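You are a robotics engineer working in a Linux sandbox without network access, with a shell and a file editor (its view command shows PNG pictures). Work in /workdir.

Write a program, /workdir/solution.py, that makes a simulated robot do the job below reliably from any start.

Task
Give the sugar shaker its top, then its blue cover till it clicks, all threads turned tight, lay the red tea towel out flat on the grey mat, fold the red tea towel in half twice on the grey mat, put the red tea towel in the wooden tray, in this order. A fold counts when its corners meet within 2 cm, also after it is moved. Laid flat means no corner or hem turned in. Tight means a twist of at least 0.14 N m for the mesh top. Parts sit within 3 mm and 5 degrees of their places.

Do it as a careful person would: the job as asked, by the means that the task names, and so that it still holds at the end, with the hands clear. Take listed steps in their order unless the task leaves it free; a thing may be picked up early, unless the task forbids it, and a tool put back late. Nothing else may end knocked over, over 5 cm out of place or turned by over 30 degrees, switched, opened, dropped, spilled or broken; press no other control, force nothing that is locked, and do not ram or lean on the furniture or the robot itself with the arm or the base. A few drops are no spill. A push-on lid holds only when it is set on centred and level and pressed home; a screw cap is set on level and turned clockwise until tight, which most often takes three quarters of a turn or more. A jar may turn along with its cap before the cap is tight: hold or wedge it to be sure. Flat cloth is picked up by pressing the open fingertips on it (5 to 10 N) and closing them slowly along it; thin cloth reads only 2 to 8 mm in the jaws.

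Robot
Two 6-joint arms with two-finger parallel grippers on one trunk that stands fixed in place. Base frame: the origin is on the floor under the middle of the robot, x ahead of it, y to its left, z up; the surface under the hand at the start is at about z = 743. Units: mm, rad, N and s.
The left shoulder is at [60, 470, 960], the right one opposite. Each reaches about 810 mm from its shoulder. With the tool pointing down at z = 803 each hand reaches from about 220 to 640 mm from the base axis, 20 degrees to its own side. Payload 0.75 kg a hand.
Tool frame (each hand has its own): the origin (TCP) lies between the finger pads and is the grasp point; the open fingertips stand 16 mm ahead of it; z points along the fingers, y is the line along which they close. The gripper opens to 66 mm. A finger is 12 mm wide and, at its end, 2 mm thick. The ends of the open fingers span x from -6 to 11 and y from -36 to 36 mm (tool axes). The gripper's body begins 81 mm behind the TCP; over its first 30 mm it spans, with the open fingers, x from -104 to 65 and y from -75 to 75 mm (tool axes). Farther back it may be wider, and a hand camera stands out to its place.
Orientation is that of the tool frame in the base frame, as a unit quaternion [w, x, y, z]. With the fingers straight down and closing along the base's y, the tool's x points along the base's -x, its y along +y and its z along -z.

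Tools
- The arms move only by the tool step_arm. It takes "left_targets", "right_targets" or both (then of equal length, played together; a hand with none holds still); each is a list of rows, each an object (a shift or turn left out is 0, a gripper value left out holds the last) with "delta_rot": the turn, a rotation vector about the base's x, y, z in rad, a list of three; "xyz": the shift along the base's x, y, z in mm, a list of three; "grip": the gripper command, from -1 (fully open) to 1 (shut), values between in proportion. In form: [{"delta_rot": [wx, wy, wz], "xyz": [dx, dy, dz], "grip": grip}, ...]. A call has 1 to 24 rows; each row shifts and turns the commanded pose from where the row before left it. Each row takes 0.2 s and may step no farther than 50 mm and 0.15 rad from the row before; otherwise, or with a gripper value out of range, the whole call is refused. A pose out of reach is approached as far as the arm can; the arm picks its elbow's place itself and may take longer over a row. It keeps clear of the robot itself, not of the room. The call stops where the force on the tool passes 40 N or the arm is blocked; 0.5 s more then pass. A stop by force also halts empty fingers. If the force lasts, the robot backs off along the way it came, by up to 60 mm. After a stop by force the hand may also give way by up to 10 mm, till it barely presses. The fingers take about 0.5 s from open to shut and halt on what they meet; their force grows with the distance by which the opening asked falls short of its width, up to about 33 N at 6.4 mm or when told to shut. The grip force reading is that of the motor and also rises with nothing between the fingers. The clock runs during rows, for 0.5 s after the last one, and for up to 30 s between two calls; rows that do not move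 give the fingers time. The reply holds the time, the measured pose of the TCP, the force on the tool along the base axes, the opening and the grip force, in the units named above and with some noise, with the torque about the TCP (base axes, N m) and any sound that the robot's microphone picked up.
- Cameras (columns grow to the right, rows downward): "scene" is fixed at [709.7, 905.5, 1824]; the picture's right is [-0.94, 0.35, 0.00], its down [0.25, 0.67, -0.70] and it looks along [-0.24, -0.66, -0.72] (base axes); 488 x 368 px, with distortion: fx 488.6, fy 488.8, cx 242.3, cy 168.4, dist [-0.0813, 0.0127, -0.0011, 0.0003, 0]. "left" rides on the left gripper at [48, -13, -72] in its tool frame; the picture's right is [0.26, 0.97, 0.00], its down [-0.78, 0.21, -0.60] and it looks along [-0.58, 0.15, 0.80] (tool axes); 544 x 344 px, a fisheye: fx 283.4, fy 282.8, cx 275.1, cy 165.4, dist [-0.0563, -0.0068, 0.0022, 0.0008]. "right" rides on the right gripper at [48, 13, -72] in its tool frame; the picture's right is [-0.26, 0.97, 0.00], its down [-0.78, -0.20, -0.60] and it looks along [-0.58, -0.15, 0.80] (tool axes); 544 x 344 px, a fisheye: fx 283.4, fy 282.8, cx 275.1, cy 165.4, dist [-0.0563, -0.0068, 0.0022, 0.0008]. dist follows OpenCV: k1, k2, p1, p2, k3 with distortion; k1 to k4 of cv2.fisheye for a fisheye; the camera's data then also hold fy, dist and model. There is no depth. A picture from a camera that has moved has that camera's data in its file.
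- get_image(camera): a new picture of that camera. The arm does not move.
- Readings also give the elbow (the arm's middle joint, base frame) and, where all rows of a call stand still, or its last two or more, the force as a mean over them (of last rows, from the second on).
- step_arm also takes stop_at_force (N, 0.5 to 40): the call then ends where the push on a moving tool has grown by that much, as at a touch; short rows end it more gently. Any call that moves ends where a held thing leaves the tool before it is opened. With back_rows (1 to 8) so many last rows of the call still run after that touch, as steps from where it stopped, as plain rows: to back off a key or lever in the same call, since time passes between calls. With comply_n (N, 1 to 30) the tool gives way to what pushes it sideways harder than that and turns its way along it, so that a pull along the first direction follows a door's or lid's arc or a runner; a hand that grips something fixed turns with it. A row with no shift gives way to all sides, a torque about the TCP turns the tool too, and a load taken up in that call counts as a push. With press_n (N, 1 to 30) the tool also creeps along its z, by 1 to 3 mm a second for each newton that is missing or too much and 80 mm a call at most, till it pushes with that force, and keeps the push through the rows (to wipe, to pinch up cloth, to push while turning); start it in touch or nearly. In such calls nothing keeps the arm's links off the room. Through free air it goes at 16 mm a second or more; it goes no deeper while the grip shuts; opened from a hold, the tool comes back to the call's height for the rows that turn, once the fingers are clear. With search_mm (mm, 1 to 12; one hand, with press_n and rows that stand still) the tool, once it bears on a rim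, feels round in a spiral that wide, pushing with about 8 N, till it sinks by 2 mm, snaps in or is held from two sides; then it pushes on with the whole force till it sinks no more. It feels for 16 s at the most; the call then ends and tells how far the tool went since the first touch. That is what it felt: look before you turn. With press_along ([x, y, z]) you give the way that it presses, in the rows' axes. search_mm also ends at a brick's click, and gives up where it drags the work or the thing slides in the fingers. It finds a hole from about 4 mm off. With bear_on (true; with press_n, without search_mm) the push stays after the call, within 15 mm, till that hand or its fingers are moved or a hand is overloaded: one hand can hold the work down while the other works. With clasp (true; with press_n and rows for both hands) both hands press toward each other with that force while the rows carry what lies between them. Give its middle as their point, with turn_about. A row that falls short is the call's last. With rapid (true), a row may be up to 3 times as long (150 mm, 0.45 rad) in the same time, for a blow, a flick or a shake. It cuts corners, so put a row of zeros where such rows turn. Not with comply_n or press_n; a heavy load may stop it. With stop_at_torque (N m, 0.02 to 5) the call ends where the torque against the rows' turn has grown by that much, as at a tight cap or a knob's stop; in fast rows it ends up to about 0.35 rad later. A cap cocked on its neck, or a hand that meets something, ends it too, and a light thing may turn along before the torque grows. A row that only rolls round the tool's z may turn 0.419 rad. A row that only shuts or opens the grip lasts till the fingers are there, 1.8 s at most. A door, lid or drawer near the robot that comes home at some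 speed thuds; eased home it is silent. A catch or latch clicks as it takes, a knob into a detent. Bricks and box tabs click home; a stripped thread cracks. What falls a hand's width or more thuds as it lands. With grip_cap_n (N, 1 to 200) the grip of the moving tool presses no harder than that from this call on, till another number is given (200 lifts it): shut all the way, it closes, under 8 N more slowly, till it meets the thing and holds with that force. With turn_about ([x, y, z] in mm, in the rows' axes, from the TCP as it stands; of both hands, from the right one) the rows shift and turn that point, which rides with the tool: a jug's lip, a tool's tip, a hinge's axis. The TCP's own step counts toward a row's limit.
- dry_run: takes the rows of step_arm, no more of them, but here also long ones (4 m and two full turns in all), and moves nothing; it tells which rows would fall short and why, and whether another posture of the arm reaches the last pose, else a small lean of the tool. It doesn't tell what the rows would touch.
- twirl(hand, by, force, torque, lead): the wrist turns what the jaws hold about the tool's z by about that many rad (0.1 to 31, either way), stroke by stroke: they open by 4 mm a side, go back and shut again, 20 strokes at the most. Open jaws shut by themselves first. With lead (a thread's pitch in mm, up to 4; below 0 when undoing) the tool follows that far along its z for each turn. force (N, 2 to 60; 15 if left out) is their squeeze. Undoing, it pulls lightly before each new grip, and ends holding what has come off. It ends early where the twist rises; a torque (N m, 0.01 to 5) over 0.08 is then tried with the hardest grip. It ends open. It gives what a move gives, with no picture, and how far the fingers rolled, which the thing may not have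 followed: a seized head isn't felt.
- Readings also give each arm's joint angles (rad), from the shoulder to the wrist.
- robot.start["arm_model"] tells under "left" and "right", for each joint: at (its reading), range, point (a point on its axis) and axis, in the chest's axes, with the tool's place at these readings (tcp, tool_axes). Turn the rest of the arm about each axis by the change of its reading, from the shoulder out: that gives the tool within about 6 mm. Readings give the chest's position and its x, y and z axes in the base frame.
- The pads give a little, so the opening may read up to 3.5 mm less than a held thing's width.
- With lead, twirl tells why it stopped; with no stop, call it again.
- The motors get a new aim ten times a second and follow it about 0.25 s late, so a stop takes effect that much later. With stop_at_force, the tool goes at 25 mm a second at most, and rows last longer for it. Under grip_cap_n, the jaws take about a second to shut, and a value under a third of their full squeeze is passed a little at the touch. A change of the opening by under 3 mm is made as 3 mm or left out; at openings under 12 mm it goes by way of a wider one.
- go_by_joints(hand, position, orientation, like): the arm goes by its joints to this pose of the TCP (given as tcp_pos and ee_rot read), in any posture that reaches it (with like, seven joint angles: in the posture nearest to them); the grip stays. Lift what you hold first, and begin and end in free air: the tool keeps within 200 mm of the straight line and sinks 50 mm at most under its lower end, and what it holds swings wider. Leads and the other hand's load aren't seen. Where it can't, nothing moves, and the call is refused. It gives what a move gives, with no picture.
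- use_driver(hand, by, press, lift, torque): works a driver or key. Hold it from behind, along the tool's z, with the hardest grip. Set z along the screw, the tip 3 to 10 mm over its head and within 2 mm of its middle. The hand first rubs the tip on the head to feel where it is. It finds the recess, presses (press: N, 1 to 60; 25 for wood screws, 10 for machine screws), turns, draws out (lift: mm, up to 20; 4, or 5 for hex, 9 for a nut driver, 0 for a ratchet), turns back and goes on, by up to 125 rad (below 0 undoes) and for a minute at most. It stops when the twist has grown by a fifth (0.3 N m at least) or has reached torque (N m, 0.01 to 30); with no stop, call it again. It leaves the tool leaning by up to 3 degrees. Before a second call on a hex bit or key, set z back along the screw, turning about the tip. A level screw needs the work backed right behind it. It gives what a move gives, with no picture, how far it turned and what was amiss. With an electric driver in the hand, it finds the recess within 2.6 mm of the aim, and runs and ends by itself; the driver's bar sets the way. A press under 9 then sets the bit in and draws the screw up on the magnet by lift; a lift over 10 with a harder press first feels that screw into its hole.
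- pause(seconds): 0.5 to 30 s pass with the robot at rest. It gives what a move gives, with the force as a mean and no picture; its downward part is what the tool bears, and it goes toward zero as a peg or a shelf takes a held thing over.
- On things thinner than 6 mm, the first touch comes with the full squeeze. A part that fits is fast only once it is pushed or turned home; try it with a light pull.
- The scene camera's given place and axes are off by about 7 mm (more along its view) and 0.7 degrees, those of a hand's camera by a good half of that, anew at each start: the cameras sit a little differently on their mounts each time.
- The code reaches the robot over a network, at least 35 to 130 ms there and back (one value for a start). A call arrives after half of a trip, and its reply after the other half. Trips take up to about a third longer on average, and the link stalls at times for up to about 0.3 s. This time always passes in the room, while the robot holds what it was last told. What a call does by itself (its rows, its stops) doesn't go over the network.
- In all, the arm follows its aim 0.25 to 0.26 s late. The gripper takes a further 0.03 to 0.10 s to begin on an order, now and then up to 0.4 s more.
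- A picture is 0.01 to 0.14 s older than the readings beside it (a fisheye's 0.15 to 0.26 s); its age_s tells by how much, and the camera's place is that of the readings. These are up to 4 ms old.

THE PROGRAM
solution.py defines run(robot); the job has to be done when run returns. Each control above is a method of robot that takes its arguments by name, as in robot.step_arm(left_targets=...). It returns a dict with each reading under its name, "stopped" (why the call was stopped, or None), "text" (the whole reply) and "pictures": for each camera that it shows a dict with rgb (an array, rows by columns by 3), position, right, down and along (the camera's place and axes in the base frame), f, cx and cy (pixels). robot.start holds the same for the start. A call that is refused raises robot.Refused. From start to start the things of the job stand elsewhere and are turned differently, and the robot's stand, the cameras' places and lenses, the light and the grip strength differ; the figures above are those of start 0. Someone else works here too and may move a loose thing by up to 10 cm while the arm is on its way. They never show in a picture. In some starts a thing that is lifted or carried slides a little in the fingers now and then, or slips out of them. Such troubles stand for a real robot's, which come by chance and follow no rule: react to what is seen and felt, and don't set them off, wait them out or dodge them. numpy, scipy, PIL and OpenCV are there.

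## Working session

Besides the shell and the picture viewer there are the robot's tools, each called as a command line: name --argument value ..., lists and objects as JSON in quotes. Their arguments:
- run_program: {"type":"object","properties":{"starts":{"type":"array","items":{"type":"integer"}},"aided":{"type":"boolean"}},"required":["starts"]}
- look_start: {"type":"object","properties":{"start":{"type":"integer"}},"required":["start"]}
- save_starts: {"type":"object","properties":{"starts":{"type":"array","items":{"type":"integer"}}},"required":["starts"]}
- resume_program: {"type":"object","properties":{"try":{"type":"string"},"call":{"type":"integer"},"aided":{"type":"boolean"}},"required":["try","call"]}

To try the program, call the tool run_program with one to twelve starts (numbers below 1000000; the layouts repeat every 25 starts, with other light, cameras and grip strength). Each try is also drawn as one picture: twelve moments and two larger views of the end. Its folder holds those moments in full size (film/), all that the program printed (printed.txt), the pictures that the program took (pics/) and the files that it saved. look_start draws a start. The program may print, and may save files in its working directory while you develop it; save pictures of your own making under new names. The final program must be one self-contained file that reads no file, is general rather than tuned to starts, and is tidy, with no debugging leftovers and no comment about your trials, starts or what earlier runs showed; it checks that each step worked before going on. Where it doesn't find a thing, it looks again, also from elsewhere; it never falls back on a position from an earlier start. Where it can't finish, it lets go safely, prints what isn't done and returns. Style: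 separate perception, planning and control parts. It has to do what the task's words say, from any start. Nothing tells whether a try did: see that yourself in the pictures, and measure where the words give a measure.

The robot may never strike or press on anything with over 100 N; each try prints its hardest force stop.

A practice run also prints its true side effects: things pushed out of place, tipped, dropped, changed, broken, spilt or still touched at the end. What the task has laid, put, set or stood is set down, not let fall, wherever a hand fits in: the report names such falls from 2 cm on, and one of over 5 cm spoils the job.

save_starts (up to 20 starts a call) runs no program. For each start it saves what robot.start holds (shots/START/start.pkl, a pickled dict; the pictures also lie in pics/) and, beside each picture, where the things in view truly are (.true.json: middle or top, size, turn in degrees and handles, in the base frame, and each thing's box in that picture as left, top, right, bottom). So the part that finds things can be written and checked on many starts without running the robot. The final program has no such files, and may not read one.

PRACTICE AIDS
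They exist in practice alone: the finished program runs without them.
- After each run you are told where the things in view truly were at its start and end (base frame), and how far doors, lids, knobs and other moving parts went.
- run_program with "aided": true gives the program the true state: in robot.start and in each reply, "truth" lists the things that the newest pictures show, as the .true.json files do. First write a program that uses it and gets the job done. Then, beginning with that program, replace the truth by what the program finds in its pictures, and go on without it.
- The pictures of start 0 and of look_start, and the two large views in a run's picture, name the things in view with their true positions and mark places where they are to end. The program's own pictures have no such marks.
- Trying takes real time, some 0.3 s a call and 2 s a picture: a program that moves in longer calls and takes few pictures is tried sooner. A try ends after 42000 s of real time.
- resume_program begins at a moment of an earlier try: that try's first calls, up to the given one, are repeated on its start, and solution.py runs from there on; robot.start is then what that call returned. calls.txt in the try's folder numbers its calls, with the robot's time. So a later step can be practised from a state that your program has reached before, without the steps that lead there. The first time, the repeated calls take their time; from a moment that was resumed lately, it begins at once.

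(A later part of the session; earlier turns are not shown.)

```bash
cd /workdir; cat src/68_cloth.py src/70_spread.py
```

```text
# ======================================================================================
# Planning: handling cloth
# ======================================================================================

PINCH_FORCE = 7.0
THINNEST_GRIP = 0.8
DOWN = [0.0, 0.0, -1.0]


def holds_cloth(arm):
    return THINNEST_GRIP < arm.opening < 25.0


def through(*stations):
    return {hand: [station[hand] for station in stations] for hand in stations[0]}


def pinch_pose(arm, point, closing):
    """Both fingertips on the table round a point, closing along a heading; None if out of reach."""
    azimuth = min(closing + np.pi / 2, closing - np.pi / 2, key=lambda angle: abs(wrap(angle - arm.bearing(point))))
    for lean in np.arange(0.0, 0.85, 0.05):
        pose = tip_pose(at_height(point, MAT_Z + 2), tool_pose(np.zeros(3), azimuth, lean))
        if arm.reaches(pose) and arm.reaches(shifted(pose, 50 * UP)):
            return pose
    return None


def pinch_near(cloth, arm, target, closings, opening, margin):
    """The pinch nearest to the target that has both fingertips on the cloth; later closings count as worse."""
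    offsets = np.mgrid[-90:91:1.5, -90:91:1.5].reshape(2, -1).T
    pads = np.array(list(itertools.product((-opening / 2, 0, opening / 2), (-4, 4))))
    for closing in closings:
        depth = cloth.depth(target[:2] + offsets[:, None] + pads @ turn(closing * UP)[:2, :2].T).min(1)
        cost = length(offsets) + 5 * np.clip(margin - depth, 0, None) + 1000 * (depth < 1)
        pose = pinch_pose(arm, target[:2] + offsets[cost.argmin()], closing) if cost.min() < 1000 else None
        if pose is not None:
            return pose
    raise Failure("the towel offers no hold within reach")


def slide_fingers(rig, hands, start, end, force, count=10):
    """Changes the opening slowly while the fingertips press down."""
    rows = [{"xyz": [0.0, 0.0, 0.001], "grip": grip_for(opening)} for opening in np.linspace(start, end, count + 1)[1:]]
    rig.send({hand: rows + [{"xyz": [0.0, 0.0, 0.0]}] * 2 for hand in hands}, press_n=force, press_along=DOWN)


def pinch(rig, poses, opening, force=PINCH_FORCE):
    """Presses the open fingertips on the cloth and closes them slowly along it."""
    hands = list(poses)
    rig.move({hand: shifted(pose, 50 * UP) for hand, pose in poses.items()}, grip=grip_for(opening))
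    rig.settle({hand: shifted(pose, 15 * UP) for hand, pose in poses.items()}, tolerance=2.5, speed=120.0)
    rig.move(poses, speed=60.0)
    rig.hold_still(hands, [None] * 3, press_n=force, press_along=DOWN)
    slide_fingers(rig, hands, opening, 0.0, force)
    rig.hold_still(hands, [grip_for(max(rig.arms[hand].opening for hand in hands) + 4), SHUT, None])
    if not all(holds_cloth(rig.arms[hand]) for hand in hands):
        raise Failure("the fingers closed beside the towel")


def carry_cloth(rig, goals, holding, speed=170.0, **options):
    """A move that fails if one of the holding hands loses the towel."""
    reply = rig.move(goals, speed=speed, **options)
    if not all(holds_cloth(rig.arms[hand]) for hand in holding):
        raise Failure("the towel slipped out of the fingers")
    if reply["stopped"]:
        rig.move({hand: goal[-1] if isinstance(goal, list) else goal for hand, goal in goals.items()}, speed=speed)


def lifted(rig, hands, height):
    return {hand: rig.arms[hand].leaned(rig.arms[hand].tip + height * UP, rig.arms[hand].pose) for hand in hands}


def let_go(rig, hands, opening):
    rig.hold_still(hands, [grip_for(opening)])
    rig.move(lifted(rig, hands, 80.0), speed=120.0)

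# ======================================================================================
# Planning: spreading the towel
# ======================================================================================

HANG_POINT = np.array([390.0, 0.0, 1310.0])
LONGEST_DROP = 475.0
CATCH_INSET = 20.0
HEM_SPAN = 368.0
CORNER_OPENING = 40.0
OVERHANG = 53.0
MAT_MARGIN = 12.0


def side_by_side(x, y, z, span, lean):
    return {hand: facing(hand, [x, y + SIDE[hand] * span / 2, z], lean) for hand in HANDS}


def hanging(hand, inward, roll, place=HANG_POINT, lean=1.4):
    """A hand that holds the towel up, rolled so that a corner caught from below hangs out of it unbent."""
    return tip_pose(place, tool_pose(np.zeros(3), -SIDE[hand] * inward, lean, -SIDE[hand] * roll))


def half_hanging(hand, roll):
    return hanging(hand, 0.8, roll / 2, HANG_POINT + [0, SIDE[hand] * 100, -130], 0.9)


def catch_lowest_corner(rig, holder, roll, drop):
    """Takes the hanging towel's lowest corner edge-on with the free hand; gives its distance from the grip."""
    catcher = other(holder)

    def turns(share):
        return np.radians(10 + 85 * share), np.radians(80 + 40 * share)

    def towel_frame(share):
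        return frame(HANG_POINT, turn(-SIDE[holder] * turns(share)[0] * UP))

    def catching(share, tip, setback, aside=0.0):
        pose = facing(catcher, carry(towel_frame(share), tip) + CATCH_INSET * UP, 1.3, turns(share)[1])
        return shifted(pose, aside * pose[:3, 1] - setback * unit(at_height(pose[:3, 2], 0)))

    def sightings(tip, stations):
        """Looks from stations (share of the turn, setback, step aside); gives the tip and the sheet's heading."""
        eyes, guesses, widths = [], [], []
        for share, setback, aside in stations:
            for _ in range(3):
                carry_cloth(rig, {holder: hanging(holder, turns(share)[0], roll * (2 + share) / 3),
                                  catcher: catching(share, tip, setback, aside)}, [holder], rest=6)
                camera, to_towel = rig.look(catcher, hide_arms=False), inverse(towel_frame(share))
                found = lowest_tip(camera, at_height(carry(towel_frame(share), tip), HANG_POINT[2]))
                if found is not None:
                    eyes.append(carry(to_towel, camera.position))
                    guesses.append(carry(to_towel, found[0]))
                    widths.append(found[1] / length(found[0] - camera.position))
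                    tip = meeting_point(eyes, guesses)
                    break
                if tip[2] < 30 - LONGEST_DROP:
                    break
                tip = at_height(tip, max(tip[2] - 70, -LONGEST_DROP))
            tip = at_height(np.clip(tip, -130, 130), np.clip(tip[2], -LONGEST_DROP - 15, -180))
        if len(eyes) < 2:
            raise Failure("the hanging towel's lowest corner was not seen")
        return tip, sheet_heading([heading(tip - eye) for eye in eyes], np.array(widths) * length(tip - np.array(eyes)))

    rig.hold_still([catcher], [OPEN])
    tip, sheet = sightings(-drop * UP, [(share, 170.0, 0.0) for share in (0.9, 0.5, 0.1)])
    share = min(np.linspace(0, 1, 21), key=lambda share: abs(np.sin(SIDE[holder] * sum(turns(share)) - sheet)))
    for _ in range(3):
        carry_cloth(rig, {holder: hanging(holder, turns(share)[0], roll * (2 + share) / 3),
                          catcher: catching(share, tip, 130.0, 45.0)}, [holder], rest=4)
        tip = sightings(tip, [(share, 130.0, 45.0), (share, 110.0, -45.0)])[0]
        rig.settle({catcher: [catching(share, tip, 70.0), catching(share, tip, -18.0)]}, tolerance=4.0, speed=120.0)
        rig.hold_still([catcher], [SHUT])
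        if holds_cloth(rig.arms[catcher]):
            rig.arms[catcher].body_side = -1.0
            return length(tip)
        rig.hold_still([catcher], [OPEN])
        rig.move({catcher: catching(share, tip, 110.0)})
    raise Failure("the hanging towel's lowest corner was missed")


def bring_level(rig, holder, roll, span):
    """Brings both hands, each with its corner, to the same height."""
    catcher, level = other(holder), side_by_side(HANG_POINT[0], 0.0, 1100.0, 0.75 * span, 0.3)
    carry_cloth(rig, through({holder: half_hanging(holder, roll), catcher: blend(rig.arms[catcher].pose, level[catcher], 0.5)},
                             level), HANDS)


def hand_over(rig, holder, roll):
    """Leaves the towel to the other hand, which hangs it up."""
    taker, aside = other(holder), facing(holder, [HANG_POINT[0], SIDE[holder] * 300, 1080], 0.6)
    rig.hold_still([holder], [OPEN])
    carry_cloth(rig, {holder: aside}, [taker])
    carry_cloth(rig, {taker: [half_hanging(taker, roll), hanging(taker, 1.5, roll)]}, [taker])


def holding_corner(arm, tip, inward):
    """The pose in which a held corner points along a level direction into the towel."""
    return arm.leaned(tip, tool_pose(np.zeros(3), heading(-arm.body_side * np.asarray(inward))))


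def take_corner(rig, hand, near, inward):
    """Pinches a corner of the lying towel, after a close look, so that the pinch's ridge halves it."""
    arm = rig.arms[hand]
    cloth = ClothMap(look_down(rig, {hand: near[:2] + 30 * unit(inward[:2])}, 200.0))
    corner = cloth.corner(near, inward)
    closings = heading(corner.inward) + np.pi / 2 + SIDE[hand] * np.array([0.0, -0.25, -0.5, -0.75])
    pinch(rig, {hand: pinch_near(cloth, arm, corner.tip, closings, CORNER_OPENING, 2.0)}, CORNER_OPENING)
    arm.body_side = np.sign(arm.pose[:2, 0] @ corner.inward)


def lift_heap(rig, place):
    """Picks the towel up by its middle and hangs it from one hand; gives that hand."""
    hand = nearest_hand(rig, place)
    arm = rig.arms[hand]
    retire(rig, [other(hand)])
    heap = ClothMap([look_down(rig, {hand: place}, 320.0, swing, ahead)[0] for swing, ahead in ((-0.4, 0.1), (0.4, 0.4))],
                    MAT_Z + 10)
    if heap.area < 5000:
        raise Failure("the towel is not where it was seen")
    end = heap.outline[np.argmax(length(heap.outline - heap.centre))]
    target = heap.centre + HEAP_SHARE() * (end - heap.centre)
    pinch(rig, {hand: pinch_near(heap, arm, target, [arm.bearing(target) + np.pi / 2], 44.0, 12.0)}, 44.0)
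    carry_cloth(rig, {hand: [lifted(rig, [hand], 130.0)[hand],
                             facing(hand, at_height((arm.tip + HANG_POINT) / 2, 1150.0), 1.0, 1.2),
                             hanging(hand, 1.5, 0.0)]}, [hand])
    return hand


def take_opposite_corners(rig, holder):
    """Changes hands at the lowest corner till both hold opposite ones; gives their distance."""
    roll, span = 0.0, 350.0
    for count in range(5):
        span = catch_lowest_corner(rig, holder, roll, LONGEST_DROP if count else span)
        bring_level(rig, holder, roll, span)
        if count > 0 and span > TOWEL_SIZE[1] + 30:
            return min(span, LONGEST_DROP) - CATCH_INSET
        roll = 3.0
        hand_over(rig, holder, roll)
        holder = other(holder)
    raise Failure("no two opposite corners of the towel were caught")


def lay_diagonal(rig, span):
    """Draws the towel by its taut diagonal onto the mat, so that both free corners show; the hands keep hold."""
    x, y = rig.calibration.mat[0] - MAT_SIZE[0] / 2 + MAT_MARGIN, max(rig.calibration.mat[1], 0.0)

    def station(x, height):
        return {hand: holding_corner(arm, [x, y + SIDE[hand] * (span - 4) / 2, MAT_Z + height], [0, -SIDE[hand]])
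                for hand, arm in rig.arms.items()}

    carry_cloth(rig, through(station(450.0, 320.0), station(600.0, 275.0)), HANDS, rest=2)
    carry_cloth(rig, through(station(570.0, 235.0), station(x + 60, 40.0), station(x, 14.0)), HANDS, speed=140.0, rest=2)


def upper_flap(cloth, grips):
    """Of a towel doubled between two grips: the hand at the upper flap's long hem, and that flap's free corner."""
    long, short = TOWEL_SIZE[::-1] ** 2 / length(TOWEL_SIZE)
    choices = []
    for hand in HANDS:
        along = unit(grips[other(hand)] - grips[hand])[:2]
        across = SIDE[hand] * np.array([-along[1], along[0]])
        held = grips[hand][:2] - CATCH_INSET * along
        corner = cloth.corner(held + long * along + np.sqrt(long * short) * across, -across - 0.2 * along, 90.0)
        band = np.linspace(held, corner.tip, 20)[5:14] - 30 * across
        choices.append((np.median(cloth.squareness(band, corner.tip - held)), hand, corner))
    return max(choices, key=lambda choice: choice[0])[1:]


def take_long_hem(rig):
    """Moves one hand from the laid diagonal to the free corner on top."""
    keeper, corner = upper_flap(ClothMap([rig.look("scene")]), {hand: arm.tip for hand, arm in rig.arms.items()})
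    let_go(rig, [other(keeper)], 44.0)
    take_corner(rig, other(keeper), corner.tip, corner.inward)


def towel_place(rig):
    """The frame of the spread towel's middle: on the mat, as near to the robot's middle as its margin lets it."""
    slack, mat = (MAT_SIZE - TOWEL_SIZE) / 2 - MAT_MARGIN, mat_frame(rig.calibration.mat)
    return mat @ frame([-slack[0], np.clip(-mat[1, 3], -slack[1], slack[1]), 0.0])


def lay_by_hem(rig, way):
    """Hangs the towel up by the held hem and draws it out flat: over the table's edge (way 1) or toward the robot (-1)."""
    place, arms = towel_place(rig), rig.arms

    def station(x, height):
        return {hand: holding_corner(arm, carry(place, [x, SIDE[hand] * HEM_SPAN / 2, height]), [-way, -SIDE[hand]])
                for hand, arm in arms.items()}

    carry_cloth(rig, through(lifted(rig, HANDS, 70.0), station(-30.0, 230.0), station(-30.0, 310.0)), HANDS)
    finish = way * (TOWEL_SIZE[0] / 2 - 18)
    if way > 0:
        gap = -TOWEL_SIZE[0] / 2 - MAT_MARGIN - OVERHANG
        route = [(gap, 300.0), (gap, 70.0), (gap + 110, 50.0), (finish - 30, 35.0)]
    else:
        route = [(150.0, 290.0), (130.0, 255.0), (finish + 30, 35.0)]
    carry_cloth(rig, through(*[station(*point) for point in route], station(finish, 12.0)), HANDS, speed=140.0)
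    rig.settle(station(finish, 4.0), tolerance=3.0, speed=60.0)
    slide_fingers(rig, HANDS, 4.0, CORNER_OPENING, 2.0, 6)
    rig.move(lifted(rig, HANDS, 80.0), speed=120.0)


def find_towel(rig):
    """Where the towel lies, roughly."""
    retire(rig, HANDS)
    cloth = ClothMap([rig.look("scene")], MAT_Z + 15)
    if cloth.area < 8000:
        raise Failure("the red towel was not found")
    return cloth.centre


def survey(rig):
    """Maps the spread towel from above each of its corners."""
    place, cameras = towel_place(rig), []
    rise(rig, HANDS, 860.0)
    for end in (1, -1):
        cameras += look_down(rig, {hand: carry(place, [end * 115, SIDE[hand] * 185, 0]) for hand in HANDS}, 230.0)
    return ClothMap(cameras)
```

```bash
cd /workdir; cat dev/build.sh dev/harness.py dev/hooks.py dev/x5.py dev/f3.py dev/g5.py dev/k8.py
```

```text
#!/bin/bash
cd /workdir
if [ -z "$1" ]; then cat src/*.py > solution.py; else cat src/[0-8]*.py dev/harness.py $(for n in "$@"; do echo dev/$n.py; done) > solution.py; fi
python3 dev/names.py && date

# ---------------------------------------------------------------- development harness
import pickle, time, traceback, os, sys
np.set_printoptions(precision=1, suppress=True, linewidth=200)
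LOOKS = []
LOGF = open('log.txt', 'w')
STATE = {'truth': None, 'calls': 0, 't': 0.0}
def print(*a): note('>> PRINT', *a)
def note(*a):
    LOGF.write(' '.join(map(str, (f"[{STATE['calls']} {STATE['t']:.0f}s]", *a))) + '\n'); LOGF.flush()
def thing(name):
    return [t for t in STATE['truth'] if t['name'] == name][0]
def brief():
    out = []
    for t in STATE['truth'] or []:
        if t['name'] == 'red tea towel':
            out.append(f"towel own {np.array(t['own_corners']).astype(int).tolist()} top {t['top_z']} open {t['lies_open']}")
        elif t['name'] in ('shaker can', 'mesh top', 'blue cover'):
            out.append(f"{t['name'].split()[1]} {np.array(t['centre']).astype(int).tolist()} y{t['yaw']:.0f} t{t['tilt']}")
    return ' | '.join(out)
class Spy:
    def __init__(self, robot):
        self._r = robot; self.start = robot.start; self.Refused = robot.Refused
        STATE['truth'] = robot.start.get('truth')
    def __getattr__(self, name):
        f = getattr(self._r, name)
        def call(**kw):
            t0 = time.time()
            r = f(**kw)
            STATE['calls'] += 1; STATE['t'] = r.get('time_s', STATE['t'])
            if r.get('truth'):
                old = {t['name']: t for t in STATE['truth'] or []}; old.update({t['name']: t for t in r['truth']}); STATE['truth'] = list(old.values())
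            if name != 'get_image':
                extra = [l for l in r['text'].split('\n') if not l.startswith(('time_s', 'left_', 'right_', 'chest', 'left joints', 'right joints'))]
                opts = {k: v for k, v in kw.items() if not k.endswith('targets')}
                hands = [h for h in HANDS if h + '_targets' in kw or kw.get('hand') == h or name == 'pause']
                note('   .', name, opts or '', [len(kw[k]) for k in kw if k.endswith('targets')], f'{time.time()-t0:.1f}s', *[f"{h[0]} p{r[h+'_tcp_pos']} F{r[h+'_wrist_force']} M{r[h+'_moment']} w{r[h+'_grip_width']} g{r[h+'_grasp_force']}" for h in hands if h+'_tcp_pos' in r], *extra, r['stopped'] and 'STOP:' + r['stopped'] or '')
            return r
        return call
def caller():
    f = sys._getframe(2)
    while f.f_code.co_name.startswith('<') or f.f_code.co_name in ('look_down', 'g'): f = f.f_back
    return f.f_code.co_name
_look = Rig.look
def _logged_look(self, name, **kw):
    c = _look(self, name, **kw)
    d = copy.copy(c).__dict__.copy(); d['rgb'] = c.rgb.astype(np.uint8); d['clear'] = c.clear > 0.5
    LOOKS.append(dict(name=name, cam=d, truth=STATE['truth'], call=STATE['calls'], tag=STATE.get('tag') or caller(), mat=self.calibration.mat.copy(),
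                      poses={h: a.pose for h, a in self.arms.items()}, opening={h: a.opening for h, a in self.arms.items()}))
    note('look', len(LOOKS) - 1, name, LOOKS[-1]['tag'], brief())
    return c
Rig.look = _logged_look
def snap(rig, tag, *names):
    STATE['tag'] = tag
    out = [rig.look(n) for n in names]
    STATE['tag'] = ''
    return out
def save_cal(rig):
    c = rig.calibration
    pickle.dump(dict(start={k: v for k, v in rig.robot.start.items() if k != 'pictures'} | {'pictures': {k: dict(v) for k, v in rig.robot.start['pictures'].items()}},
                     offsets=c.offsets, mounts=c.mounts, mat=c.mat), open('cal.pkl', 'wb'))
    note('cal', c.mat, c.offsets['left'] * 1000, c.offsets['right'] * 1000, c.mounts['left'][:3], c.mounts['right'][:3])
def resumed(robot, folder):
    d = pickle.load(open(f'/workdir/runs/{folder}/cal.pkl', 'rb'))
    robot.start = d['start']; rig = Rig(robot); c = rig.calibration
    c.offsets, c.mounts, c.mat = d['offsets'], d['mounts'], d['mat']
    rig.pause()
    for a in rig.arms.values():
        _, axes, points = a.chain.links(a.joints)
        a.lead = np.clip(-np.array([0.008, 0.0125, 0.009, 0, 0.02, 0]) * np.r_[np.cross(axes[:3], points[4] - points[:3]) @ a.force / 1000, axes[3:] @ a.moment], -0.025, 0.025)
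    save_cal(rig)
    return rig
def run(robot):
    try:
        experiment(Spy(robot))
    except BaseException as e:
        note(traceback.format_exc()); sys.stdout.write('EXC ' + repr(e)[:200] + '\n')
    finally:
        pickle.dump(LOOKS, open('looks.pkl', 'wb'))
def variant():
    import re
    return int(re.search(r'start(\d+)', os.getcwd()).group(1))
RIG = []
def to_cal(points):
    m = thing('grey mat'); true = frame(m['top'], turn(np.radians(m['yaw'] + 90) * UP))
    return carry(mat_frame(RIG[-1].calibration.mat) @ inverse(true), points)
_init = Rig.__init__
def _kept(self, robot): _init(self, robot); RIG.append(self)
Rig.__init__ = _kept
def corners():
    return to_cal(np.array(thing('red tea towel')['own_corners'], float))
def cs(): return corners().astype(int).tolist()
def hook(name, after=None):
    f = globals()[name]
    def g(*a, **k):
        try:
            r = f(*a, **k)
        except Failure as e:
            note('>> <', name, 'FAILED', e); raise
        note('>> <', name, after(r, *a) if after else '')
        return r
    globals()[name] = g
def grips(rig, look=True):
    if look and STATE['truth']: snap(rig, 'truth', 'scene')
    out = []
    for h, a in rig.arms.items():
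        if a.opening < 30:
            d = length(corners() - a.tip) if STATE['truth'] else np.zeros(1)
            out.append(f"{h[0]}:w{a.opening} tip{a.tip.astype(int)} c{d.argmin()}@{d.min():.0f}")
    return ' '.join(out)
def run_number():
    import re
    return int(re.search(r'/(\d+)_[^/]*$', os.getcwd()).group(1))
def tell(rig, tag, *cams):
    snap(rig, tag, *(cams or ('scene',)))
    t = thing('red tea towel')
    note('>>', tag, cs(), 'top', t['top_z'], 'open', t['lies_open'], grips(rig, False))
def named_corners():
    c = corners(); m = c.mean(0)
    return {(f, h): int(np.argmax((c - m)[:, 0] * (1 if f == 'far' else -1) + (c - m)[:, 1] * SIDE[h])) for f in ('far', 'near') for h in HANDS}
V = open('/workdir/dev/variant').read().split()
def spread4():
    c = corners(); return max(length(a - b) for a in c for b in c).round(1)
def pairs():
    c = corners(); return (c[0] - c[1]).round().tolist(), (c[3] - c[2]).round().tolist()
def sides():
    c = corners(); return length(c - np.roll(c, -1, 0)).round().astype(int).tolist()
def finger_pose(point, axes, opening):
    s = -np.sign(axes[2, 1]) or 1.0
    return frame(np.asarray(point, float) - axes[:3, :3] @ (TIP + [0, s * opening / 2, 0]), axes[:3, :3])
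hook('pinch', lambda r, rig, poses, *a: f"aim {[carry(p, TIP).astype(int) for p in poses.values()]} lean {[round(float(np.arccos(-p[2,2])),2) for p in poses.values()]} {grips(rig)}")
hook('catch_lowest_corner', lambda r, rig, *a: f"span {r:.0f} {grips(rig)}")
def HEAP_SHARE(): return (0.0, 0.6)[variant() % 2]
hook('upper_flap', lambda r, *a: f"{r[0]} {r[1].tip} {r[1].inward} {r[1].bluntness:.0f}")
def report(rig):
    cloth = survey(rig); p = towel_place(rig); out = {}
    for e in (1, -1):
        for h in HANDS:
            try: out[e, h] = cloth.corner(carry(p, [e * 140, SIDE[h] * 205, 0]), np.array([-e, -SIDE[h]]), 90.0)
            except Failure as f: note('>> no corner', e, h)
    t = thing('red tea towel')
    note('>> SURVEY', int(cloth.area), [(c.tip.astype(int).tolist(), round(float(c.bluntness))) for c in out.values()], 'TRUE', cs(), sides(), t['top_z'], t['lies_open'])
    return out
def experiment(robot):
    rig = Rig(robot); calibrate(rig); save_cal(rig)
    span = take_opposite_corners(rig, lift_heap(rig, find_towel(rig)))
    lay_diagonal(rig, span); tell(rig, 'diagonal')
    take_long_hem(rig)
    lay_by_hem(rig, 1)
    report(rig)
def experiment(robot):
    rig = resumed(robot, '009_start1'); note('variant', V)
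    tell(rig, 'start'); c = corners(); n = named_corners()
    X, Y = np.eye(3)[:2]; arms = rig.arms
    op = float(V[0]); poses = {}
    for h in HANDS:
        far, near = c[n['far', h]], c[n['near', h]]; way = unit(at_height(far - near, 0))
        poses[h] = pinch_pose(arms[h], far - 140 * way - SIDE[h] * 13 * Y, heading(way))
    pinch2(rig, poses, {h: np.zeros(3) for h in HANDS}, op)
    a = {h: arms[h].tip for h in HANDS}; ax = {h: arms[h].pose[:3, :3] for h in HANDS}
    def st(x, z, tilt=0.0):
        return {h: tip_pose([x, a[h][1], MAT_Z + z], turn(-Y * tilt) @ ax[h]) for h in HANDS}
    x0 = np.mean([a[h][0] for h in HANDS])
    rig.move(through(st(x0, 60), st(x0 + 20, 160), st(x0 + 60, 160)), speed=120.0, rest=3); tell(rig, 'top', 'scene', 'left', 'right')
    rig.move(through(st(500, 120), st(440, 90), st(390, 50, 0.2), st(340, 18, 0.4)), speed=100.0)
    rig.settle(st(320, 8, 0.4), speed=80.0, tolerance=3.0); tell(rig, 'placed', 'left', 'right')
    rig.hold_still(HANDS, [grip_for(14)]); tell(rig, 'opened', 'left', 'right')
    rig.move({h: shifted(arms[h].pose, 70 * UP - 25 * X) for h in HANDS}, speed=80.0, rest=2); tell(rig, 'lifted', 'left', 'right')
    survey(rig); tell(rig, 'end'); c = corners(); note('>> GAPS', [(c[n['far', h]] - c[n['near', h]]).round() for h in HANDS])
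def experiment(robot):
    rig = resumed(robot, '009_start1'); note('variant', V)
    tell(rig, 'start'); c = corners()
    X, Y = np.eye(3)[:2]; arms = rig.arms; h = 'right'; arm = arms[h]
    op, force, inset, lift = map(float, V[:4])
    le, ri = c[c[:, 1] > c[:, 1].mean()].mean(0), c[c[:, 1] < c[:, 1].mean()].mean(0); way = unit(at_height(le - ri, 0))
    mid = (le + ri) / 2
    pose = shifted(pinch_pose(arm, mid - inset * X, heading(way)), 2 * UP)
    watch = viewing_pose(rig, 'left', np.array([330, 250, 900.]), np.array([330, -60, 830.]), -1.6)
    rig.move({'left': watch, h: shifted(pose, 40 * UP)}, grip=grip_for(op))
    rig.settle({h: shifted(pose, 12 * UP)}, tolerance=2.0, speed=120.0); tell(rig, 'ridge', h)
    rig.move({h: pose}, speed=60.0)
    rig.hold_still([h], [None] * 2, press_n=force); z0 = arm.tip[2]
    slide_grip(rig, {h: np.zeros(3)}, op, 0, 10, press_n=force); w = arm.opening
    rig.hold_still([h], [grip_for(w + 4), SHUT, None]); note('closed', w, arm.opening, rig.reply[h + '_grasp_force'])
    tell(rig, 'ridge', h); note('>> pairs', pairs())
    a = arm.tip; ax = arm.pose[:3, :3]
    def st(x, z):
        return {h: arm.leaned([x, mid[1], z0 + z], frame(a, ax))}
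    if lift:
        rig.move(st(a[0], lift), speed=60.0, rest=2); tell(rig, 'ridge', h); note('>> pairs', pairs())
    rig.hold_still([h], [grip_for(46)]); tell(rig, 'ridge', h); note('>> pairs', pairs())
    xm = mid[0] - 68
    rig.settle(through(st(xm, max(lift, 8)), st(xm, 5)), speed=60.0); tell(rig, 'ridge', h)
    rig.hold_still([h], [SHUT, None]); note('closed', arm.opening, rig.reply[h + '_grasp_force']); tell(rig, 'ridge', h); note('>> pairs', pairs())
    rig.move(st(xm, 220), speed=120.0, rest=2); tell(rig, 'top', 'left'); note('>> spread', spread4())
    ax = turn(np.pi / 2 * UP) @ arm.pose[:3, :3]; y = -60.0
    def st(x, z, tilt=0.0):
        return {h: arm.leaned([x, y, MAT_Z + z], frame(a, turn(Y * tilt) @ ax))}
    rig.move(through(st(215, 220), st(215, 90), st(350, 60, 0.3), st(440, 50, 0.4), st(480, 25, 0.5)), speed=130.0)
    rig.settle(st(490, 10, 0.5), speed=80.0, tolerance=4.0)
    p = arm.pose; low = carry(p, TIP + [0, -np.sign(p[2, 1]) * arm.opening / 2, 0])
    q = finger_pose(low, p, 24.0)
    rig.move({h: q}, grip=grip_for(24), speed=40.0, rest=2)
    rig.move({h: [shifted(q, 30 * X + 5 * UP), shifted(q, 20 * X + 80 * UP)]}, speed=80.0, rest=2); tell(rig, 'placed', 'right'); note('>> spread', spread4())
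from lib import *
def measure(cam,img,start,end,inward):
    best=0
    for tilt in np.linspace(-12,12,7):
        line=np.linspace(start,end,60)+np.linspace(-tilt,tilt,60)[:,None]*inward
        pts=line[:,None]+np.arange(8,66,2.)[:,None]*inward
        px=cam.project(np.dstack([pts,np.full(pts.shape[:2],748.)])); v=sample(img,px); ok=cam.sees(px)
        v=(v-v[ok].mean())*ok if ok.any() else v*0
        best=max(best,np.var(v.mean(0))/(np.var(v)+1e-9))
    return round(float(best),2),round(float(ok.mean()),1)
for s,top in ((0,'right'),(1,'left'),(3,'left?'),(4,'left'),(5,'left?')):
  L=looks(f'037_start{s}')
  for l in L:
   if l['tag'] in('diagonal','take_corner'):
    cam=l['cam']
    if l['tag']=='diagonal': g={h:carry(l['poses'][h],TIP) for h in HANDS}; c=l['corners']
    for name,img in (('hue',redness(cam)),('green',np.log(cam.rgb[...,1]+10))):
      out=[]
      for h in HANDS:
        k=length(c-g[h]).argmin(); apex=c[{0:3,3:0,1:2,2:1}[k],:2]; held=c[k,:2]; d=unit(apex-held); n=np.array([-d[1],d[0]]); n*=-np.sign(n[0])
        out.append((h,measure(cam,img,held+0.28*(apex-held),held+0.68*(apex-held),n)))
      print(s,top,l['name'],name,out)
```

```bash
cd /workdir; cat src/65_shaker.py; cat dev/lib.py dev/g.sh dev/sh2.py dev/tops.py dev/z.py
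```

```text
# ======================================================================================
# Planning: finding and moving the shaker's parts
# ======================================================================================

CARRY_HEIGHT = 30.0


def foot_at(rig, part, point):
    """The place of the part's foot when it stands at this point of the table or the mat."""
    local = carry(inverse(mat_frame(rig.calibration.mat)), at_height(point, 0))
    return at_height(point, part.level + (MAT_Z if np.all(np.abs(local[:2]) < MAT_SIZE / 2 + 10) else TABLE_Z))


def search_targets(rig, parts, hints):
    """Where to look for a part: the hints, what the scene camera suggests, then the rest of the table."""
    yield from hints
    retire(rig, HANDS)
    scene = rig.look("scene")
    for pair in zip(*(spot_part([scene], part, TABLE_AREA)[:2] for part in (TOP if parts[0] is CAN else parts[0], parts[0]))):
        yield from pair
    for x, y in itertools.product((660.0, 420.0), (-300.0, 300.0, -100.0, 100.0, -500.0, 500.0)):
        yield np.array([x, y, TABLE_Z])


def find_part(rig, parts, hints):
    """Looks for one of the parts; gives which it is and the place of its foot."""
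    searched = []
    for target in search_targets(rig, parts, hints):
        if any(length((target - done)[:2]) < 90 for done in searched):
            continue
        for _ in range(2):
            hand = nearest_hand(rig, target)
            if rig.arms[hand].distance(target) > 830:
                break
            searched.append(target)
            retire(rig, [other(hand)])
            rise(rig, [hand], 890.0)
            match = match_parts([look_down(rig, {hand: target}, 270.0, swing)[0] for swing in (-0.25, 0.25)], parts, target)
            if match is None:
                break
            part, target, sure = match
            if sure:
                return part, foot_at(rig, part, target)
    raise Failure(f"the {parts[0].name} was not found")


def measure_part(cameras, part, foot, spread=(4, 4, 1.5)):
    pose, score = fit_part(cameras, part, foot, spread)
    if score < GOOD_FIT:
        raise Failure(f"the {part.name} is not where it was")
    return pose


def grasp_pose(part, foot, axes):
    """The fingers on both sides of a part, their ends its grip depth below its top."""
    axes = axes[:3, :3]
    pad, lowest = axes @ [min(5.0, 0.5 + 15 * abs(axes[2, 0])), 0.0, 9.0], (axes @ [10.0, 0.0, 15.5])[2]
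    return frame(at_height(foot - pad, foot[2] + part.height - part.grip_depth - lowest), axes)


def holds_part(arm):
    return 50.0 < arm.opening < 58.0


def seat_in_hand(rig, hand, part, seat):
    """The place of a held part's foot in the tool's frame, measured anew, and its tilt."""
    if not holds_part(rig.arms[hand]):
        raise Failure(f"the {part.name} slipped out of the fingers")
    camera, tool = rig.look(hand, hide_arms=False), rig.arms[hand].pose
    pose = measure_part([camera], part, carry(tool, seat), (4, 4, 5, 0.04, 0.04))
    return carry(inverse(tool), pose[:3, 3]), np.arccos(pose[2, 2])


def close_on_part(rig, hand, part, foot, axes):
    """Centres the open fingers on the part between them and shuts them; gives its foot in the tool's frame."""
    arm = rig.arms[hand]
    foot = at_height(measure_part([rig.look(hand)], part, foot)[:3, 3], foot[2])
    if pose_gap(arm.pose, grasp_pose(part, foot, axes))[0] > 2.0:
        rig.settle({hand: grasp_pose(part, foot, axes)}, tolerance=2.0, speed=50.0)
    seat = carry(inverse(arm.pose), foot) * [1, 0, 1]
    rig.hold_still([hand], [SHUT, None])
    if not holds_part(arm):
        raise Failure(f"the fingers missed the {part.name}")
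    return seat


def grip_part(rig, hand, part, foot, axes, roll=0.0):
    """Takes hold of a part after close looks; gives the place of its foot in the tool's frame."""
    back = -axes[:3, 2]
    clear = part.grip_depth / back[2]
    rig.move({hand: shifted(grasp_pose(part, foot, axes), (clear + 70) * back)}, grip=OPEN, speed=240.0)
    if roll:
        rig.roll(hand, roll)
        axes = axes[:3, :3] @ turn(roll * UP)
    rig.move({hand: shifted(grasp_pose(part, foot, axes), (clear + 14) * back)}, speed=120.0, rest=3)
    foot = at_height(measure_part([rig.look(hand)], part, foot)[:3, 3], foot[2])
    pose = grasp_pose(part, foot, axes)
    rig.settle({hand: shifted(pose, (clear + 8) * back)}, speed=60.0)
    rig.move({hand: pose}, speed=60.0, rest=2)
    if pose_gap(rig.arms[hand].pose, pose)[0] > 7:
        raise Failure(f"the fingers did not get round the {part.name}")
    return close_on_part(rig, hand, part, foot, axes)


def holding(axes, seat, foot):
    """The pose with these axes that brings a held part's foot to a place."""
    return frame(foot - axes[:3, :3] @ seat, axes[:3, :3])


def carry_part(rig, hand, part, route, **options):
    rig.move({hand: route}, **options)
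    if not holds_part(rig.arms[hand]):
        raise Failure(f"the {part.name} slipped out of the fingers")


def release_part(rig, hand, part):
    arm = rig.arms[hand]
    rig.hold_still([hand], [OPEN])
    back = -arm.pose[:3, 2]
    rig.move({hand: shifted(arm.pose, (part.grip_depth / back[2] + 20) * back)}, speed=100.0, rest=2)


def set_down(rig, hand, part, seat, foot):
    axes = rig.arms[hand].pose
    rig.move({hand: holding(axes, seat, foot + 8 * UP)}, speed=80.0, rest=1)
    rig.move({hand: holding(axes, seat, foot - 1.5 * UP)}, speed=40.0, rest=2)
    release_part(rig, hand, part)


def carrying_route(rig, arm, part, foot, goal):
    """Three places, round what lies beside the mat, and the tool's axes at them, with the least lean that reaches them all."""
    near, far = sorted((foot, goal), key=lambda place: place[0])
    mat = rig.calibration.mat
    corner = np.array([min(far[0], mat[0] + 160), mat[1] + SIDE[arm.hand] * 205, max(near[2], far[2])])
    if (far[1] - corner[1]) * (near[1] - corner[1]) > 0:
        corner = (near + far) / 2
    for lean in np.arange(0.0, 1.15, 0.05):
        ends = [arm.bearing(near) + SIDE[arm.hand] * 0.7 * (lean > 0.5), arm.bearing(far)]
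        route = [(place, tool_pose(np.zeros(3), azimuth, lean))
                 for place, azimuth in zip((near, corner, far), np.linspace(*ends, 3))]
        if all(arm.reaches(shifted(grasp_pose(part, *station), z * UP)) for station in route for z in (0, 45)):
            return route if near is foot else route[::-1]
    raise Failure(f"the {part.name} is out of reach")


def move_part(rig, part, foot, goal):
    """Carries a part low over the table and sets it down."""
    hand = nearest_hand(rig, max((foot, goal), key=lambda place: abs(place[1])))
    arm = rig.arms[hand]
    retire(rig, [other(hand)])
    rise(rig, [hand], 890.0)
    first, *route = carrying_route(rig, arm, part, foot, goal)
    seat = grip_part(rig, hand, part, *first)
    carry_part(rig, hand, part, shifted(arm.pose, CARRY_HEIGHT * UP), speed=100.0)
    carry_part(rig, hand, part, [holding(axes, seat, place + CARRY_HEIGHT * UP) for place, axes in route], speed=150.0, rest=3)
    set_down(rig, hand, part, seat_in_hand(rig, hand, part, seat)[0], goal)


def put_back(rig):
    """Lowers what a hand still holds onto whatever is under it, lets go and lifts the hands."""
    for arm in sorted(rig.arms.values(), key=lambda arm: (holds_part(arm), -arm.pose[2, 2])):
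        if holds_part(arm) and not holds_part(rig.arms[other(arm.hand)]):
            for _ in range(3):
                before = arm.position[2]
                rig.hold_still([arm.hand], [None] * 12, press_n=5.0, press_along=[0.0, 0.0, -1.0])
                if before - arm.position[2] < 4:
                    break
            rig.move({arm.hand: arm.pose})
        if arm.opening < FULL_OPENING - 3:
            rig.hold_still([arm.hand], [OPEN])
        if arm.position[2] < 890:
            rig.move({arm.hand: shifted(arm.pose, -60 * arm.pose[:3, 2])}, speed=100.0)
    rise(rig, HANDS, 900.0)


def persist(rig, step, tries, recover=put_back):
    """Runs a step until it works; the step is told how many tries have failed."""
    for count in range(tries):
        try:
            return step(count)
        except Failure as failure:
            print("Setback:", failure)
            recover(rig)
            if count == tries - 1:
                raise


def fetch_part(rig, parts, goal, hints=()):
    """Finds one of the parts and stands it at the goal; gives which it is, its foot and where it was found."""
    found, hints = [], list(hints)

    def step(count):
        if count:
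            hints[:0] = [arm.position for arm in rig.arms.values() if abs(arm.position[1]) < 560] + found[-1:]
        part, foot = find_part(rig, parts, hints)
        found.append(foot)
        if length((foot - goal)[:2]) > 12:
            move_part(rig, part, foot, foot_at(rig, part, goal))
            foot = foot_at(rig, part, goal)
        return part, foot, found[0]

    return persist(rig, step, 4)


# ======================================================================================
# Planning: assembling the shaker
# ======================================================================================

WOUND_BACK = -2.75
TIGHT_TORQUE = 0.3
SCREWING_LIFT = 48.0
DRIFT_PER_NEWTON = 0.38


def work_place(rig):
    """A place on the mat that both hands reach from straight above."""
    return np.array([rig.calibration.mat[0] - MAT_SIZE[0] / 2 + 55, 0.0, MAT_Z])


def staging_place(rig, hand):
    mat = rig.calibration.mat
    return np.array([work_place(rig)[0] + 50, np.clip(SIDE[hand] * 150, mat[1] - 195, mat[1] + 195), MAT_Z])


def upright(arm, point):
    return tool_pose(np.zeros(3), arm.bearing(point))


def return_part(rig, hand, part, seat, foot):
    """Takes a part that is held over the shaker back to where it stood."""
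    arm = rig.arms[hand]
    if holds_part(arm):
        high = MAT_Z + COVER_ON_TOP.level + 40
        rig.move({hand: [holding(arm.pose, seat, at_height(place, high)) for place in (carry(arm.pose, seat), foot)]
                  + [holding(arm.pose, seat, foot + CARRY_HEIGHT * UP)]}, speed=150.0)


def set_on(rig, hand, part, foot, base, base_foot, roll=0.0):
    """Takes a part from straight above and sets it centred on the base part; gives its foot in the tool's frame."""
    arm = rig.arms[hand]
    seat = grip_part(rig, hand, part, foot, upright(arm, foot), roll)
    axes, mouth = arm.pose, base_foot + base.height * UP
    sideways = axes[:3, 1] * np.sign(axes[:3, 1] @ (foot - mouth))
    try:
        carry_part(rig, hand, part, holding(axes, seat, at_height(foot, mouth[2] + 30)), speed=150.0)
        cameras = []
        for side in (1, -1):
            carry_part(rig, hand, part, holding(axes, seat, mouth + 35 * UP + 68 * side * sideways - 8 * axes[:3, 0]),
                       speed=150.0, rest=3)
            cameras.append(rig.look(hand))
            cameras[-1].mask(carry(arm.pose, seat) + [32 * level_direction(angle) + z * UP for angle in np.arange(0, 6.2, 0.4)
                                                      for z in (-3, part.height + 3)])
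        mouth = measure_part(cameras, base, base_foot, (8, 8, 1.5))[:3, 3] + base.height * UP
        carry_part(rig, hand, part, holding(axes, seat, mouth + 25 * UP), speed=120.0, rest=3)
        seat, tilt = seat_in_hand(rig, hand, part, seat)
        if tilt > 0.14 or length(seat[:2]) > 5:
            raise Failure(f"the {part.name} slid in the fingers")
    except Failure:
        return_part(rig, hand, part, seat, foot)
        raise
    rig.settle({hand: holding(axes, seat, mouth + 8 * UP)}, tolerance=1.0, speed=60.0)
    rig.move({hand: holding(axes, seat, mouth - 4 * UP)}, speed=30.0)
    return seat


def steady_can(rig, helper, axis):
    """Takes the lifted can from the side; gives the poses by which the hand can leave again."""
    grip = frame(at_height(axis, MAT_Z + SCREWING_LIFT + 36), facing(helper, np.zeros(3), 1.5)[:3, :3])
    grip = shifted(grip, -4 * grip[:3, 2])
    ready = shifted(grip, -85 * grip[:3, 2])
    away = shifted(ready, [0, SIDE[helper] * 60, 110])
    rig.move({helper: [away, ready]}, grip=OPEN, speed=240.0)
    rig.settle({helper: shifted(grip, -50 * grip[:3, 2])}, tolerance=2.0, speed=100.0)
    rig.move({helper: grip}, speed=80.0)
    rig.hold_still([helper], [SHUT, None])
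    return [ready, away]


def screwing_stroke(rig, hand, seat):
    """Takes a new hold of the top and turns it; gives its foot in the tool's frame and whether it is tight."""
    arm = rig.arms[hand]
    foot, place = carry(arm.pose, seat), arm.position
    rig.hold_still([hand], [OPEN])
    rig.roll(hand, WOUND_BACK - arm.joints[5])
    rig.move({hand: frame(place, arm.pose[:3, :3])}, speed=50.0, rest=2)
    foot = measure_part([rig.look(hand, hide_arms=False)], TOP, foot, (3, 3, 5, 0.04, 0.04))[:3, 3]
    rig.settle({hand: grasp_pose(TOP, foot, upright(arm, foot)[:3, :3] @ turn(WOUND_BACK * UP))}, tolerance=2.0, speed=50.0)
    seat = carry(inverse(arm.pose), foot) * [1, 0, 1]
    rig.hold_still([hand], [SHUT, None])
    if not holds_part(arm):
        raise Failure("the fingers missed the mesh top")
    rig.roll(hand, -2 * WOUND_BACK, 0.15, stop_at_torque=TIGHT_TORQUE / 2)
    for _ in range(40):
        if arm.moment[2] > TIGHT_TORQUE or arm.joints[5] > -WOUND_BACK - 0.1:
            break
        rig.roll(hand, 0.03)
    return seat, arm.moment[2] > TIGHT_TORQUE


def screw_on_top(rig, base, foot, hints):
    """Starts the top on the standing can, lifts both, and turns it tight while the other hand holds the can."""
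    hand, helper = "right", "left"
    arm, staging = rig.arms[hand], staging_place(rig, hand)
    if base is CAN:
        seat = set_on(rig, hand, TOP, fetch_part(rig, [TOP], staging, hints)[1], CAN, foot, WOUND_BACK)
    else:
        retire(rig, [helper])
        seat = grip_part(rig, hand, TOP, foot, upright(arm, foot), WOUND_BACK)
    rig.hold_still([hand], [None] * 3, press_n=6.0)
    rig.roll(hand, -2 * WOUND_BACK, 0.25, press_n=6.0)
    carry_part(rig, hand, TOP, shifted(arm.pose, SCREWING_LIFT * UP), speed=80.0, rest=2)
    way_out = steady_can(rig, helper, carry(arm.pose, seat))
    caught, tight = holds_part(rig.arms[helper]), False
    for _ in range(3 * caught):
        seat, tight = screwing_stroke(rig, hand, seat)
        if tight:
            break
    rig.hold_still([helper], [OPEN])
    rig.move({helper: way_out})
    if not caught:
        return_part(rig, hand, TOP, seat, staging)
    if not tight:
        raise Failure("the mesh top did not screw tight")
    foot = foot_at(rig, TOP_ON_CAN, foot)
    set_down(rig, hand, TOP, seat_in_hand(rig, hand, TOP, seat)[0], foot)
    pose = measure_part([rig.look(hand)], TOP, foot, (4, 4, 5, 0.04, 0.04))
    if pose[2, 3] > foot[2] + 4.5:
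        raise Failure("the mesh top does not sit down on the can")
    return foot_at(rig, TOP_ON_CAN, pose[:3, 3])


def press_till_click(rig, hand, foot):
    """Presses the cover's middle with two fingertips, harder and harder, till it is heard to click."""
    arm, face = rig.arms[hand], foot + COVER.height * UP
    axes, outward = upright(arm, face), level_direction(arm.bearing(face))
    rig.settle({hand: tip_pose(face + 12 * UP, axes)}, grip=grip_for(30.0), speed=80.0)
    rig.move({hand: tip_pose(face - UP, axes)}, speed=40.0)
    for force in (10.0, 15.0, 20.0, 25.0, 30.0):
        rows = [{"xyz": (-DRIFT_PER_NEWTON * 5.0 / 2 * outward).tolist()}] * 2 + [{"xyz": [0.0, 0.0, 0.0]}] * 3
        rig.send({hand: rows}, press_n=force)
        if rig.sounds:
            break
    rig.move({hand: arm.pose})
    rig.move({hand: shifted(arm.pose, 25 * UP)}, speed=80.0)
    rig.hold_still([hand], [OPEN])


def click_on_cover(rig, base, foot):
    hand = "left"
    arm = rig.arms[hand]
    if base is TOP_ON_CAN:
        cover = fetch_part(rig, [COVER], staging_place(rig, hand))[1]
        rig.sounds.clear()
        seat = set_on(rig, hand, COVER, cover, TOP, foot)
    else:
        retire(rig, [other(hand)])
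        rig.sounds.clear()
        seat = grip_part(rig, hand, COVER._replace(grip_depth=22.0), foot, upright(arm, foot), 1.2)
    rig.hold_still([hand], [None] * 4, press_n=8.0)
    foot = foot_at(rig, COVER_ON_TOP, carry(arm.pose, seat))
    rig.move({hand: arm.pose})
    release_part(rig, hand, COVER)
    if not rig.sounds:
        foot = measure_part([rig.look(hand)], COVER, foot + UP, (4, 4, 5, 0.04, 0.04))[:3, 3]
        press_till_click(rig, hand, foot)
    if not rig.sounds:
        raise Failure("the blue cover did not click")
    return foot_at(rig, COVER_ON_TOP, foot)


def assemble_shaker(rig):
    """Assembles the shaker on the mat and stands it where its can was found."""
    place = work_place(rig)
    _, can, home = fetch_part(rig, [CAN], place)

    def shaker(parts, foot, count):
        """Its uppermost part and that part's foot; after a setback it is looked for and brought back."""
        return fetch_part(rig, parts, place, [place])[:2] if count else (parts[0], foot)

    try:
        top = persist(rig, lambda count: screw_on_top(rig, *shaker([CAN, TOP_ON_CAN], can, count),
                                                      [staging_place(rig, "right")] * (count > 0) + [home]), 4)
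        persist(rig, lambda count: click_on_cover(rig, *shaker([TOP_ON_CAN, COVER_ON_TOP], top, count)), 4)
    finally:
        fetch_part(rig, [COVER_ON_TOP, TOP_ON_CAN, CAN], home, [place])
import glob,os
_src=''.join(open(f).read() for f in sorted(glob.glob('/workdir/src/[0-8]*.py')))
exec(compile(_src,'lib','exec'))
import pickle,json,time,sys
from mont import mont
np.set_printoptions(precision=2,suppress=True,linewidth=200)
def bgr(a): return np.clip(a[...,::-1],0,255).astype(np.uint8).copy()
def looks(run):
    L=pickle.load(open(f'/workdir/runs/{run}/looks.pkl','rb'))
    for l in L:
        c=Camera.__new__(Camera); c.__dict__.update(l['cam']); c.rgb=c.rgb.astype(np.float32); c.clear=c.clear.astype(np.float32); l['cam']=c
        l['T']={t['name']:t for t in l['truth'] or []}
        if 'red tea towel' in l['T'] and 'grey mat' in l['T']:
            m=l['T']['grey mat']; true=frame(m['top'],turn(np.radians(m['yaw']+90)*UP)); l['to_cal']=mat_frame(l['mat'])@inverse(true)
            l['corners']=carry(l['to_cal'],np.array(l['T']['red tea towel']['own_corners']))
    return L
def label(im,t):
    cv2.putText(im,t,(4,14),0,0.5,(0,0,0),3); cv2.putText(im,t,(4,14),0,0.5,(0,255,255),1); return im
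#!/bin/bash
# g.sh run pattern
cd /workdir; grep -E "${2:->>|closed|capped|Error|STOP|reach|FAIL}" runs/$1/log.txt | sed 's/np.float64//g; s/array//g; s/\.0\b//g' | cut -c1-${3:-260}
from lib import *
# sh2.py cols scale run:idx,idx ... 
ims=[]
for a in sys.argv[3:]:
    run,sel=a.split(':'); L=looks(run); idx=[]
    for t in sel.split(','):
        if t.lstrip('-').isdigit(): idx.append(int(t)%len(L))
        elif '..' in t: idx+=list(range(int(t.split('..')[0]),min(int(t.split('..')[1])+1,len(L))))
        else: idx+=[i for i,l in enumerate(L) if l['tag']==t]
    for i in idx:
        l=L[i]; im=bgr(l['cam'].rgb)
        if 'corners' in l:
            for k,u in enumerate(l['cam'].project(l['corners'])):
                if abs(u).max()<2000: cv2.circle(im,tuple(u.round().astype(int)),2,(0,255,0),-1); cv2.putText(im,str(k),tuple(u.round().astype(int)+3),0,0.4,(0,255,0),1)
        ims.append(label(im,f"{run[-7:]} {i} {l['name']} {l['tag']} {l['opening'].get(l['name'],'')}"))
mont(ims,'/workdir/view/a.png',int(sys.argv[1]),float(sys.argv[2]))
from lib import *
# tops.py cols mm_per_px run:k,k  (k-th survey)
def top(group,step,area=None,z=745):
    m=group[0]['mat']; g=Grid(area or (m[0]-200,m[0]+180,m[1]-260,m[1]+270),step); best=np.zeros(g.xy.shape[:2]); im=np.zeros(g.xy.shape[:2]+(3,))
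    for l in group:
        a,v=g.view(l['cam'],z); w=v/length(np.dstack([g.xy,np.full(best.shape,z)])-l['cam'].position)
        im[w>best]=a[w>best]; best=np.maximum(best,w)
    im=bgr(im*1.15)
    if 'corners' in group[-1]:
        for k,u in enumerate(g.cell(group[-1]['corners'])): cv2.circle(im,tuple(u.round().astype(int)),2,(0,255,0),-1); cv2.putText(im,str(k),tuple(u.round().astype(int)+3),0,0.45,(0,255,0),1)
    return im
def groups(L,tag):
    out=[]; prev=-9
    for i,l in enumerate(L):
        if l['tag']==tag:
            if i==prev+1 and len(out[-1])<4: out[-1].append(l)
            else: out.append([l])
            prev=i
    return out
def runs(pat): return [p.split('/')[-1] for p in sorted(glob.glob('/workdir/runs/'+pat),key=lambda p:int(p.split('start')[-1]))]
if __name__=='__main__':
  ims=[]
  for a in sys.argv[3:]:
    pat,sel,tag=(a.split(':')+['',''])[:3]
    for run in runs(pat):
        G=groups(looks(run),tag or 'survey')
        for k in (map(int,sel.split(',')) if sel else range(len(G))):
            if -len(G)<=k<len(G): ims.append(label(top(G[k],float(sys.argv[2])),f'{run} {tag} {k}'))
  mont(ims,'/workdir/view/a.png',int(sys.argv[1]),1.0)
from lib import *
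# z.py cols  run:idx:x0,y0,w,h:scale | run:idx:top:x0,x1,y0,y1:z
ims=[]
for a in sys.argv[2:]:
    p=a.split(':'); L=looks(p[0]); l=L[int(p[1])]
    if p[2]=='top':
        g=Grid(list(map(float,p[3].split(','))),0.6); im=bgr(g.view(l['cam'],float(p[4]))[0])
        for k,u in enumerate(g.cell(l['corners']) if 'corners' in l else []): cv2.circle(im,tuple(u.round().astype(int)),3,(0,255,0),-1); cv2.putText(im,str(k),tuple(u.round().astype(int)+3),0,0.5,(0,255,0),1)
    else:
        x,y,w,h=map(int,p[2].split(',')); im=cv2.resize(bgr(l['cam'].rgb*1.3)[y:y+h,x:x+w],None,fx=float(p[3]),fy=float(p[3]),interpolation=cv2.INTER_CUBIC)
    ims.append(label(im,a))
mont(ims,'/workdir/view/a.png',int(sys.argv[1]),1.0)
```

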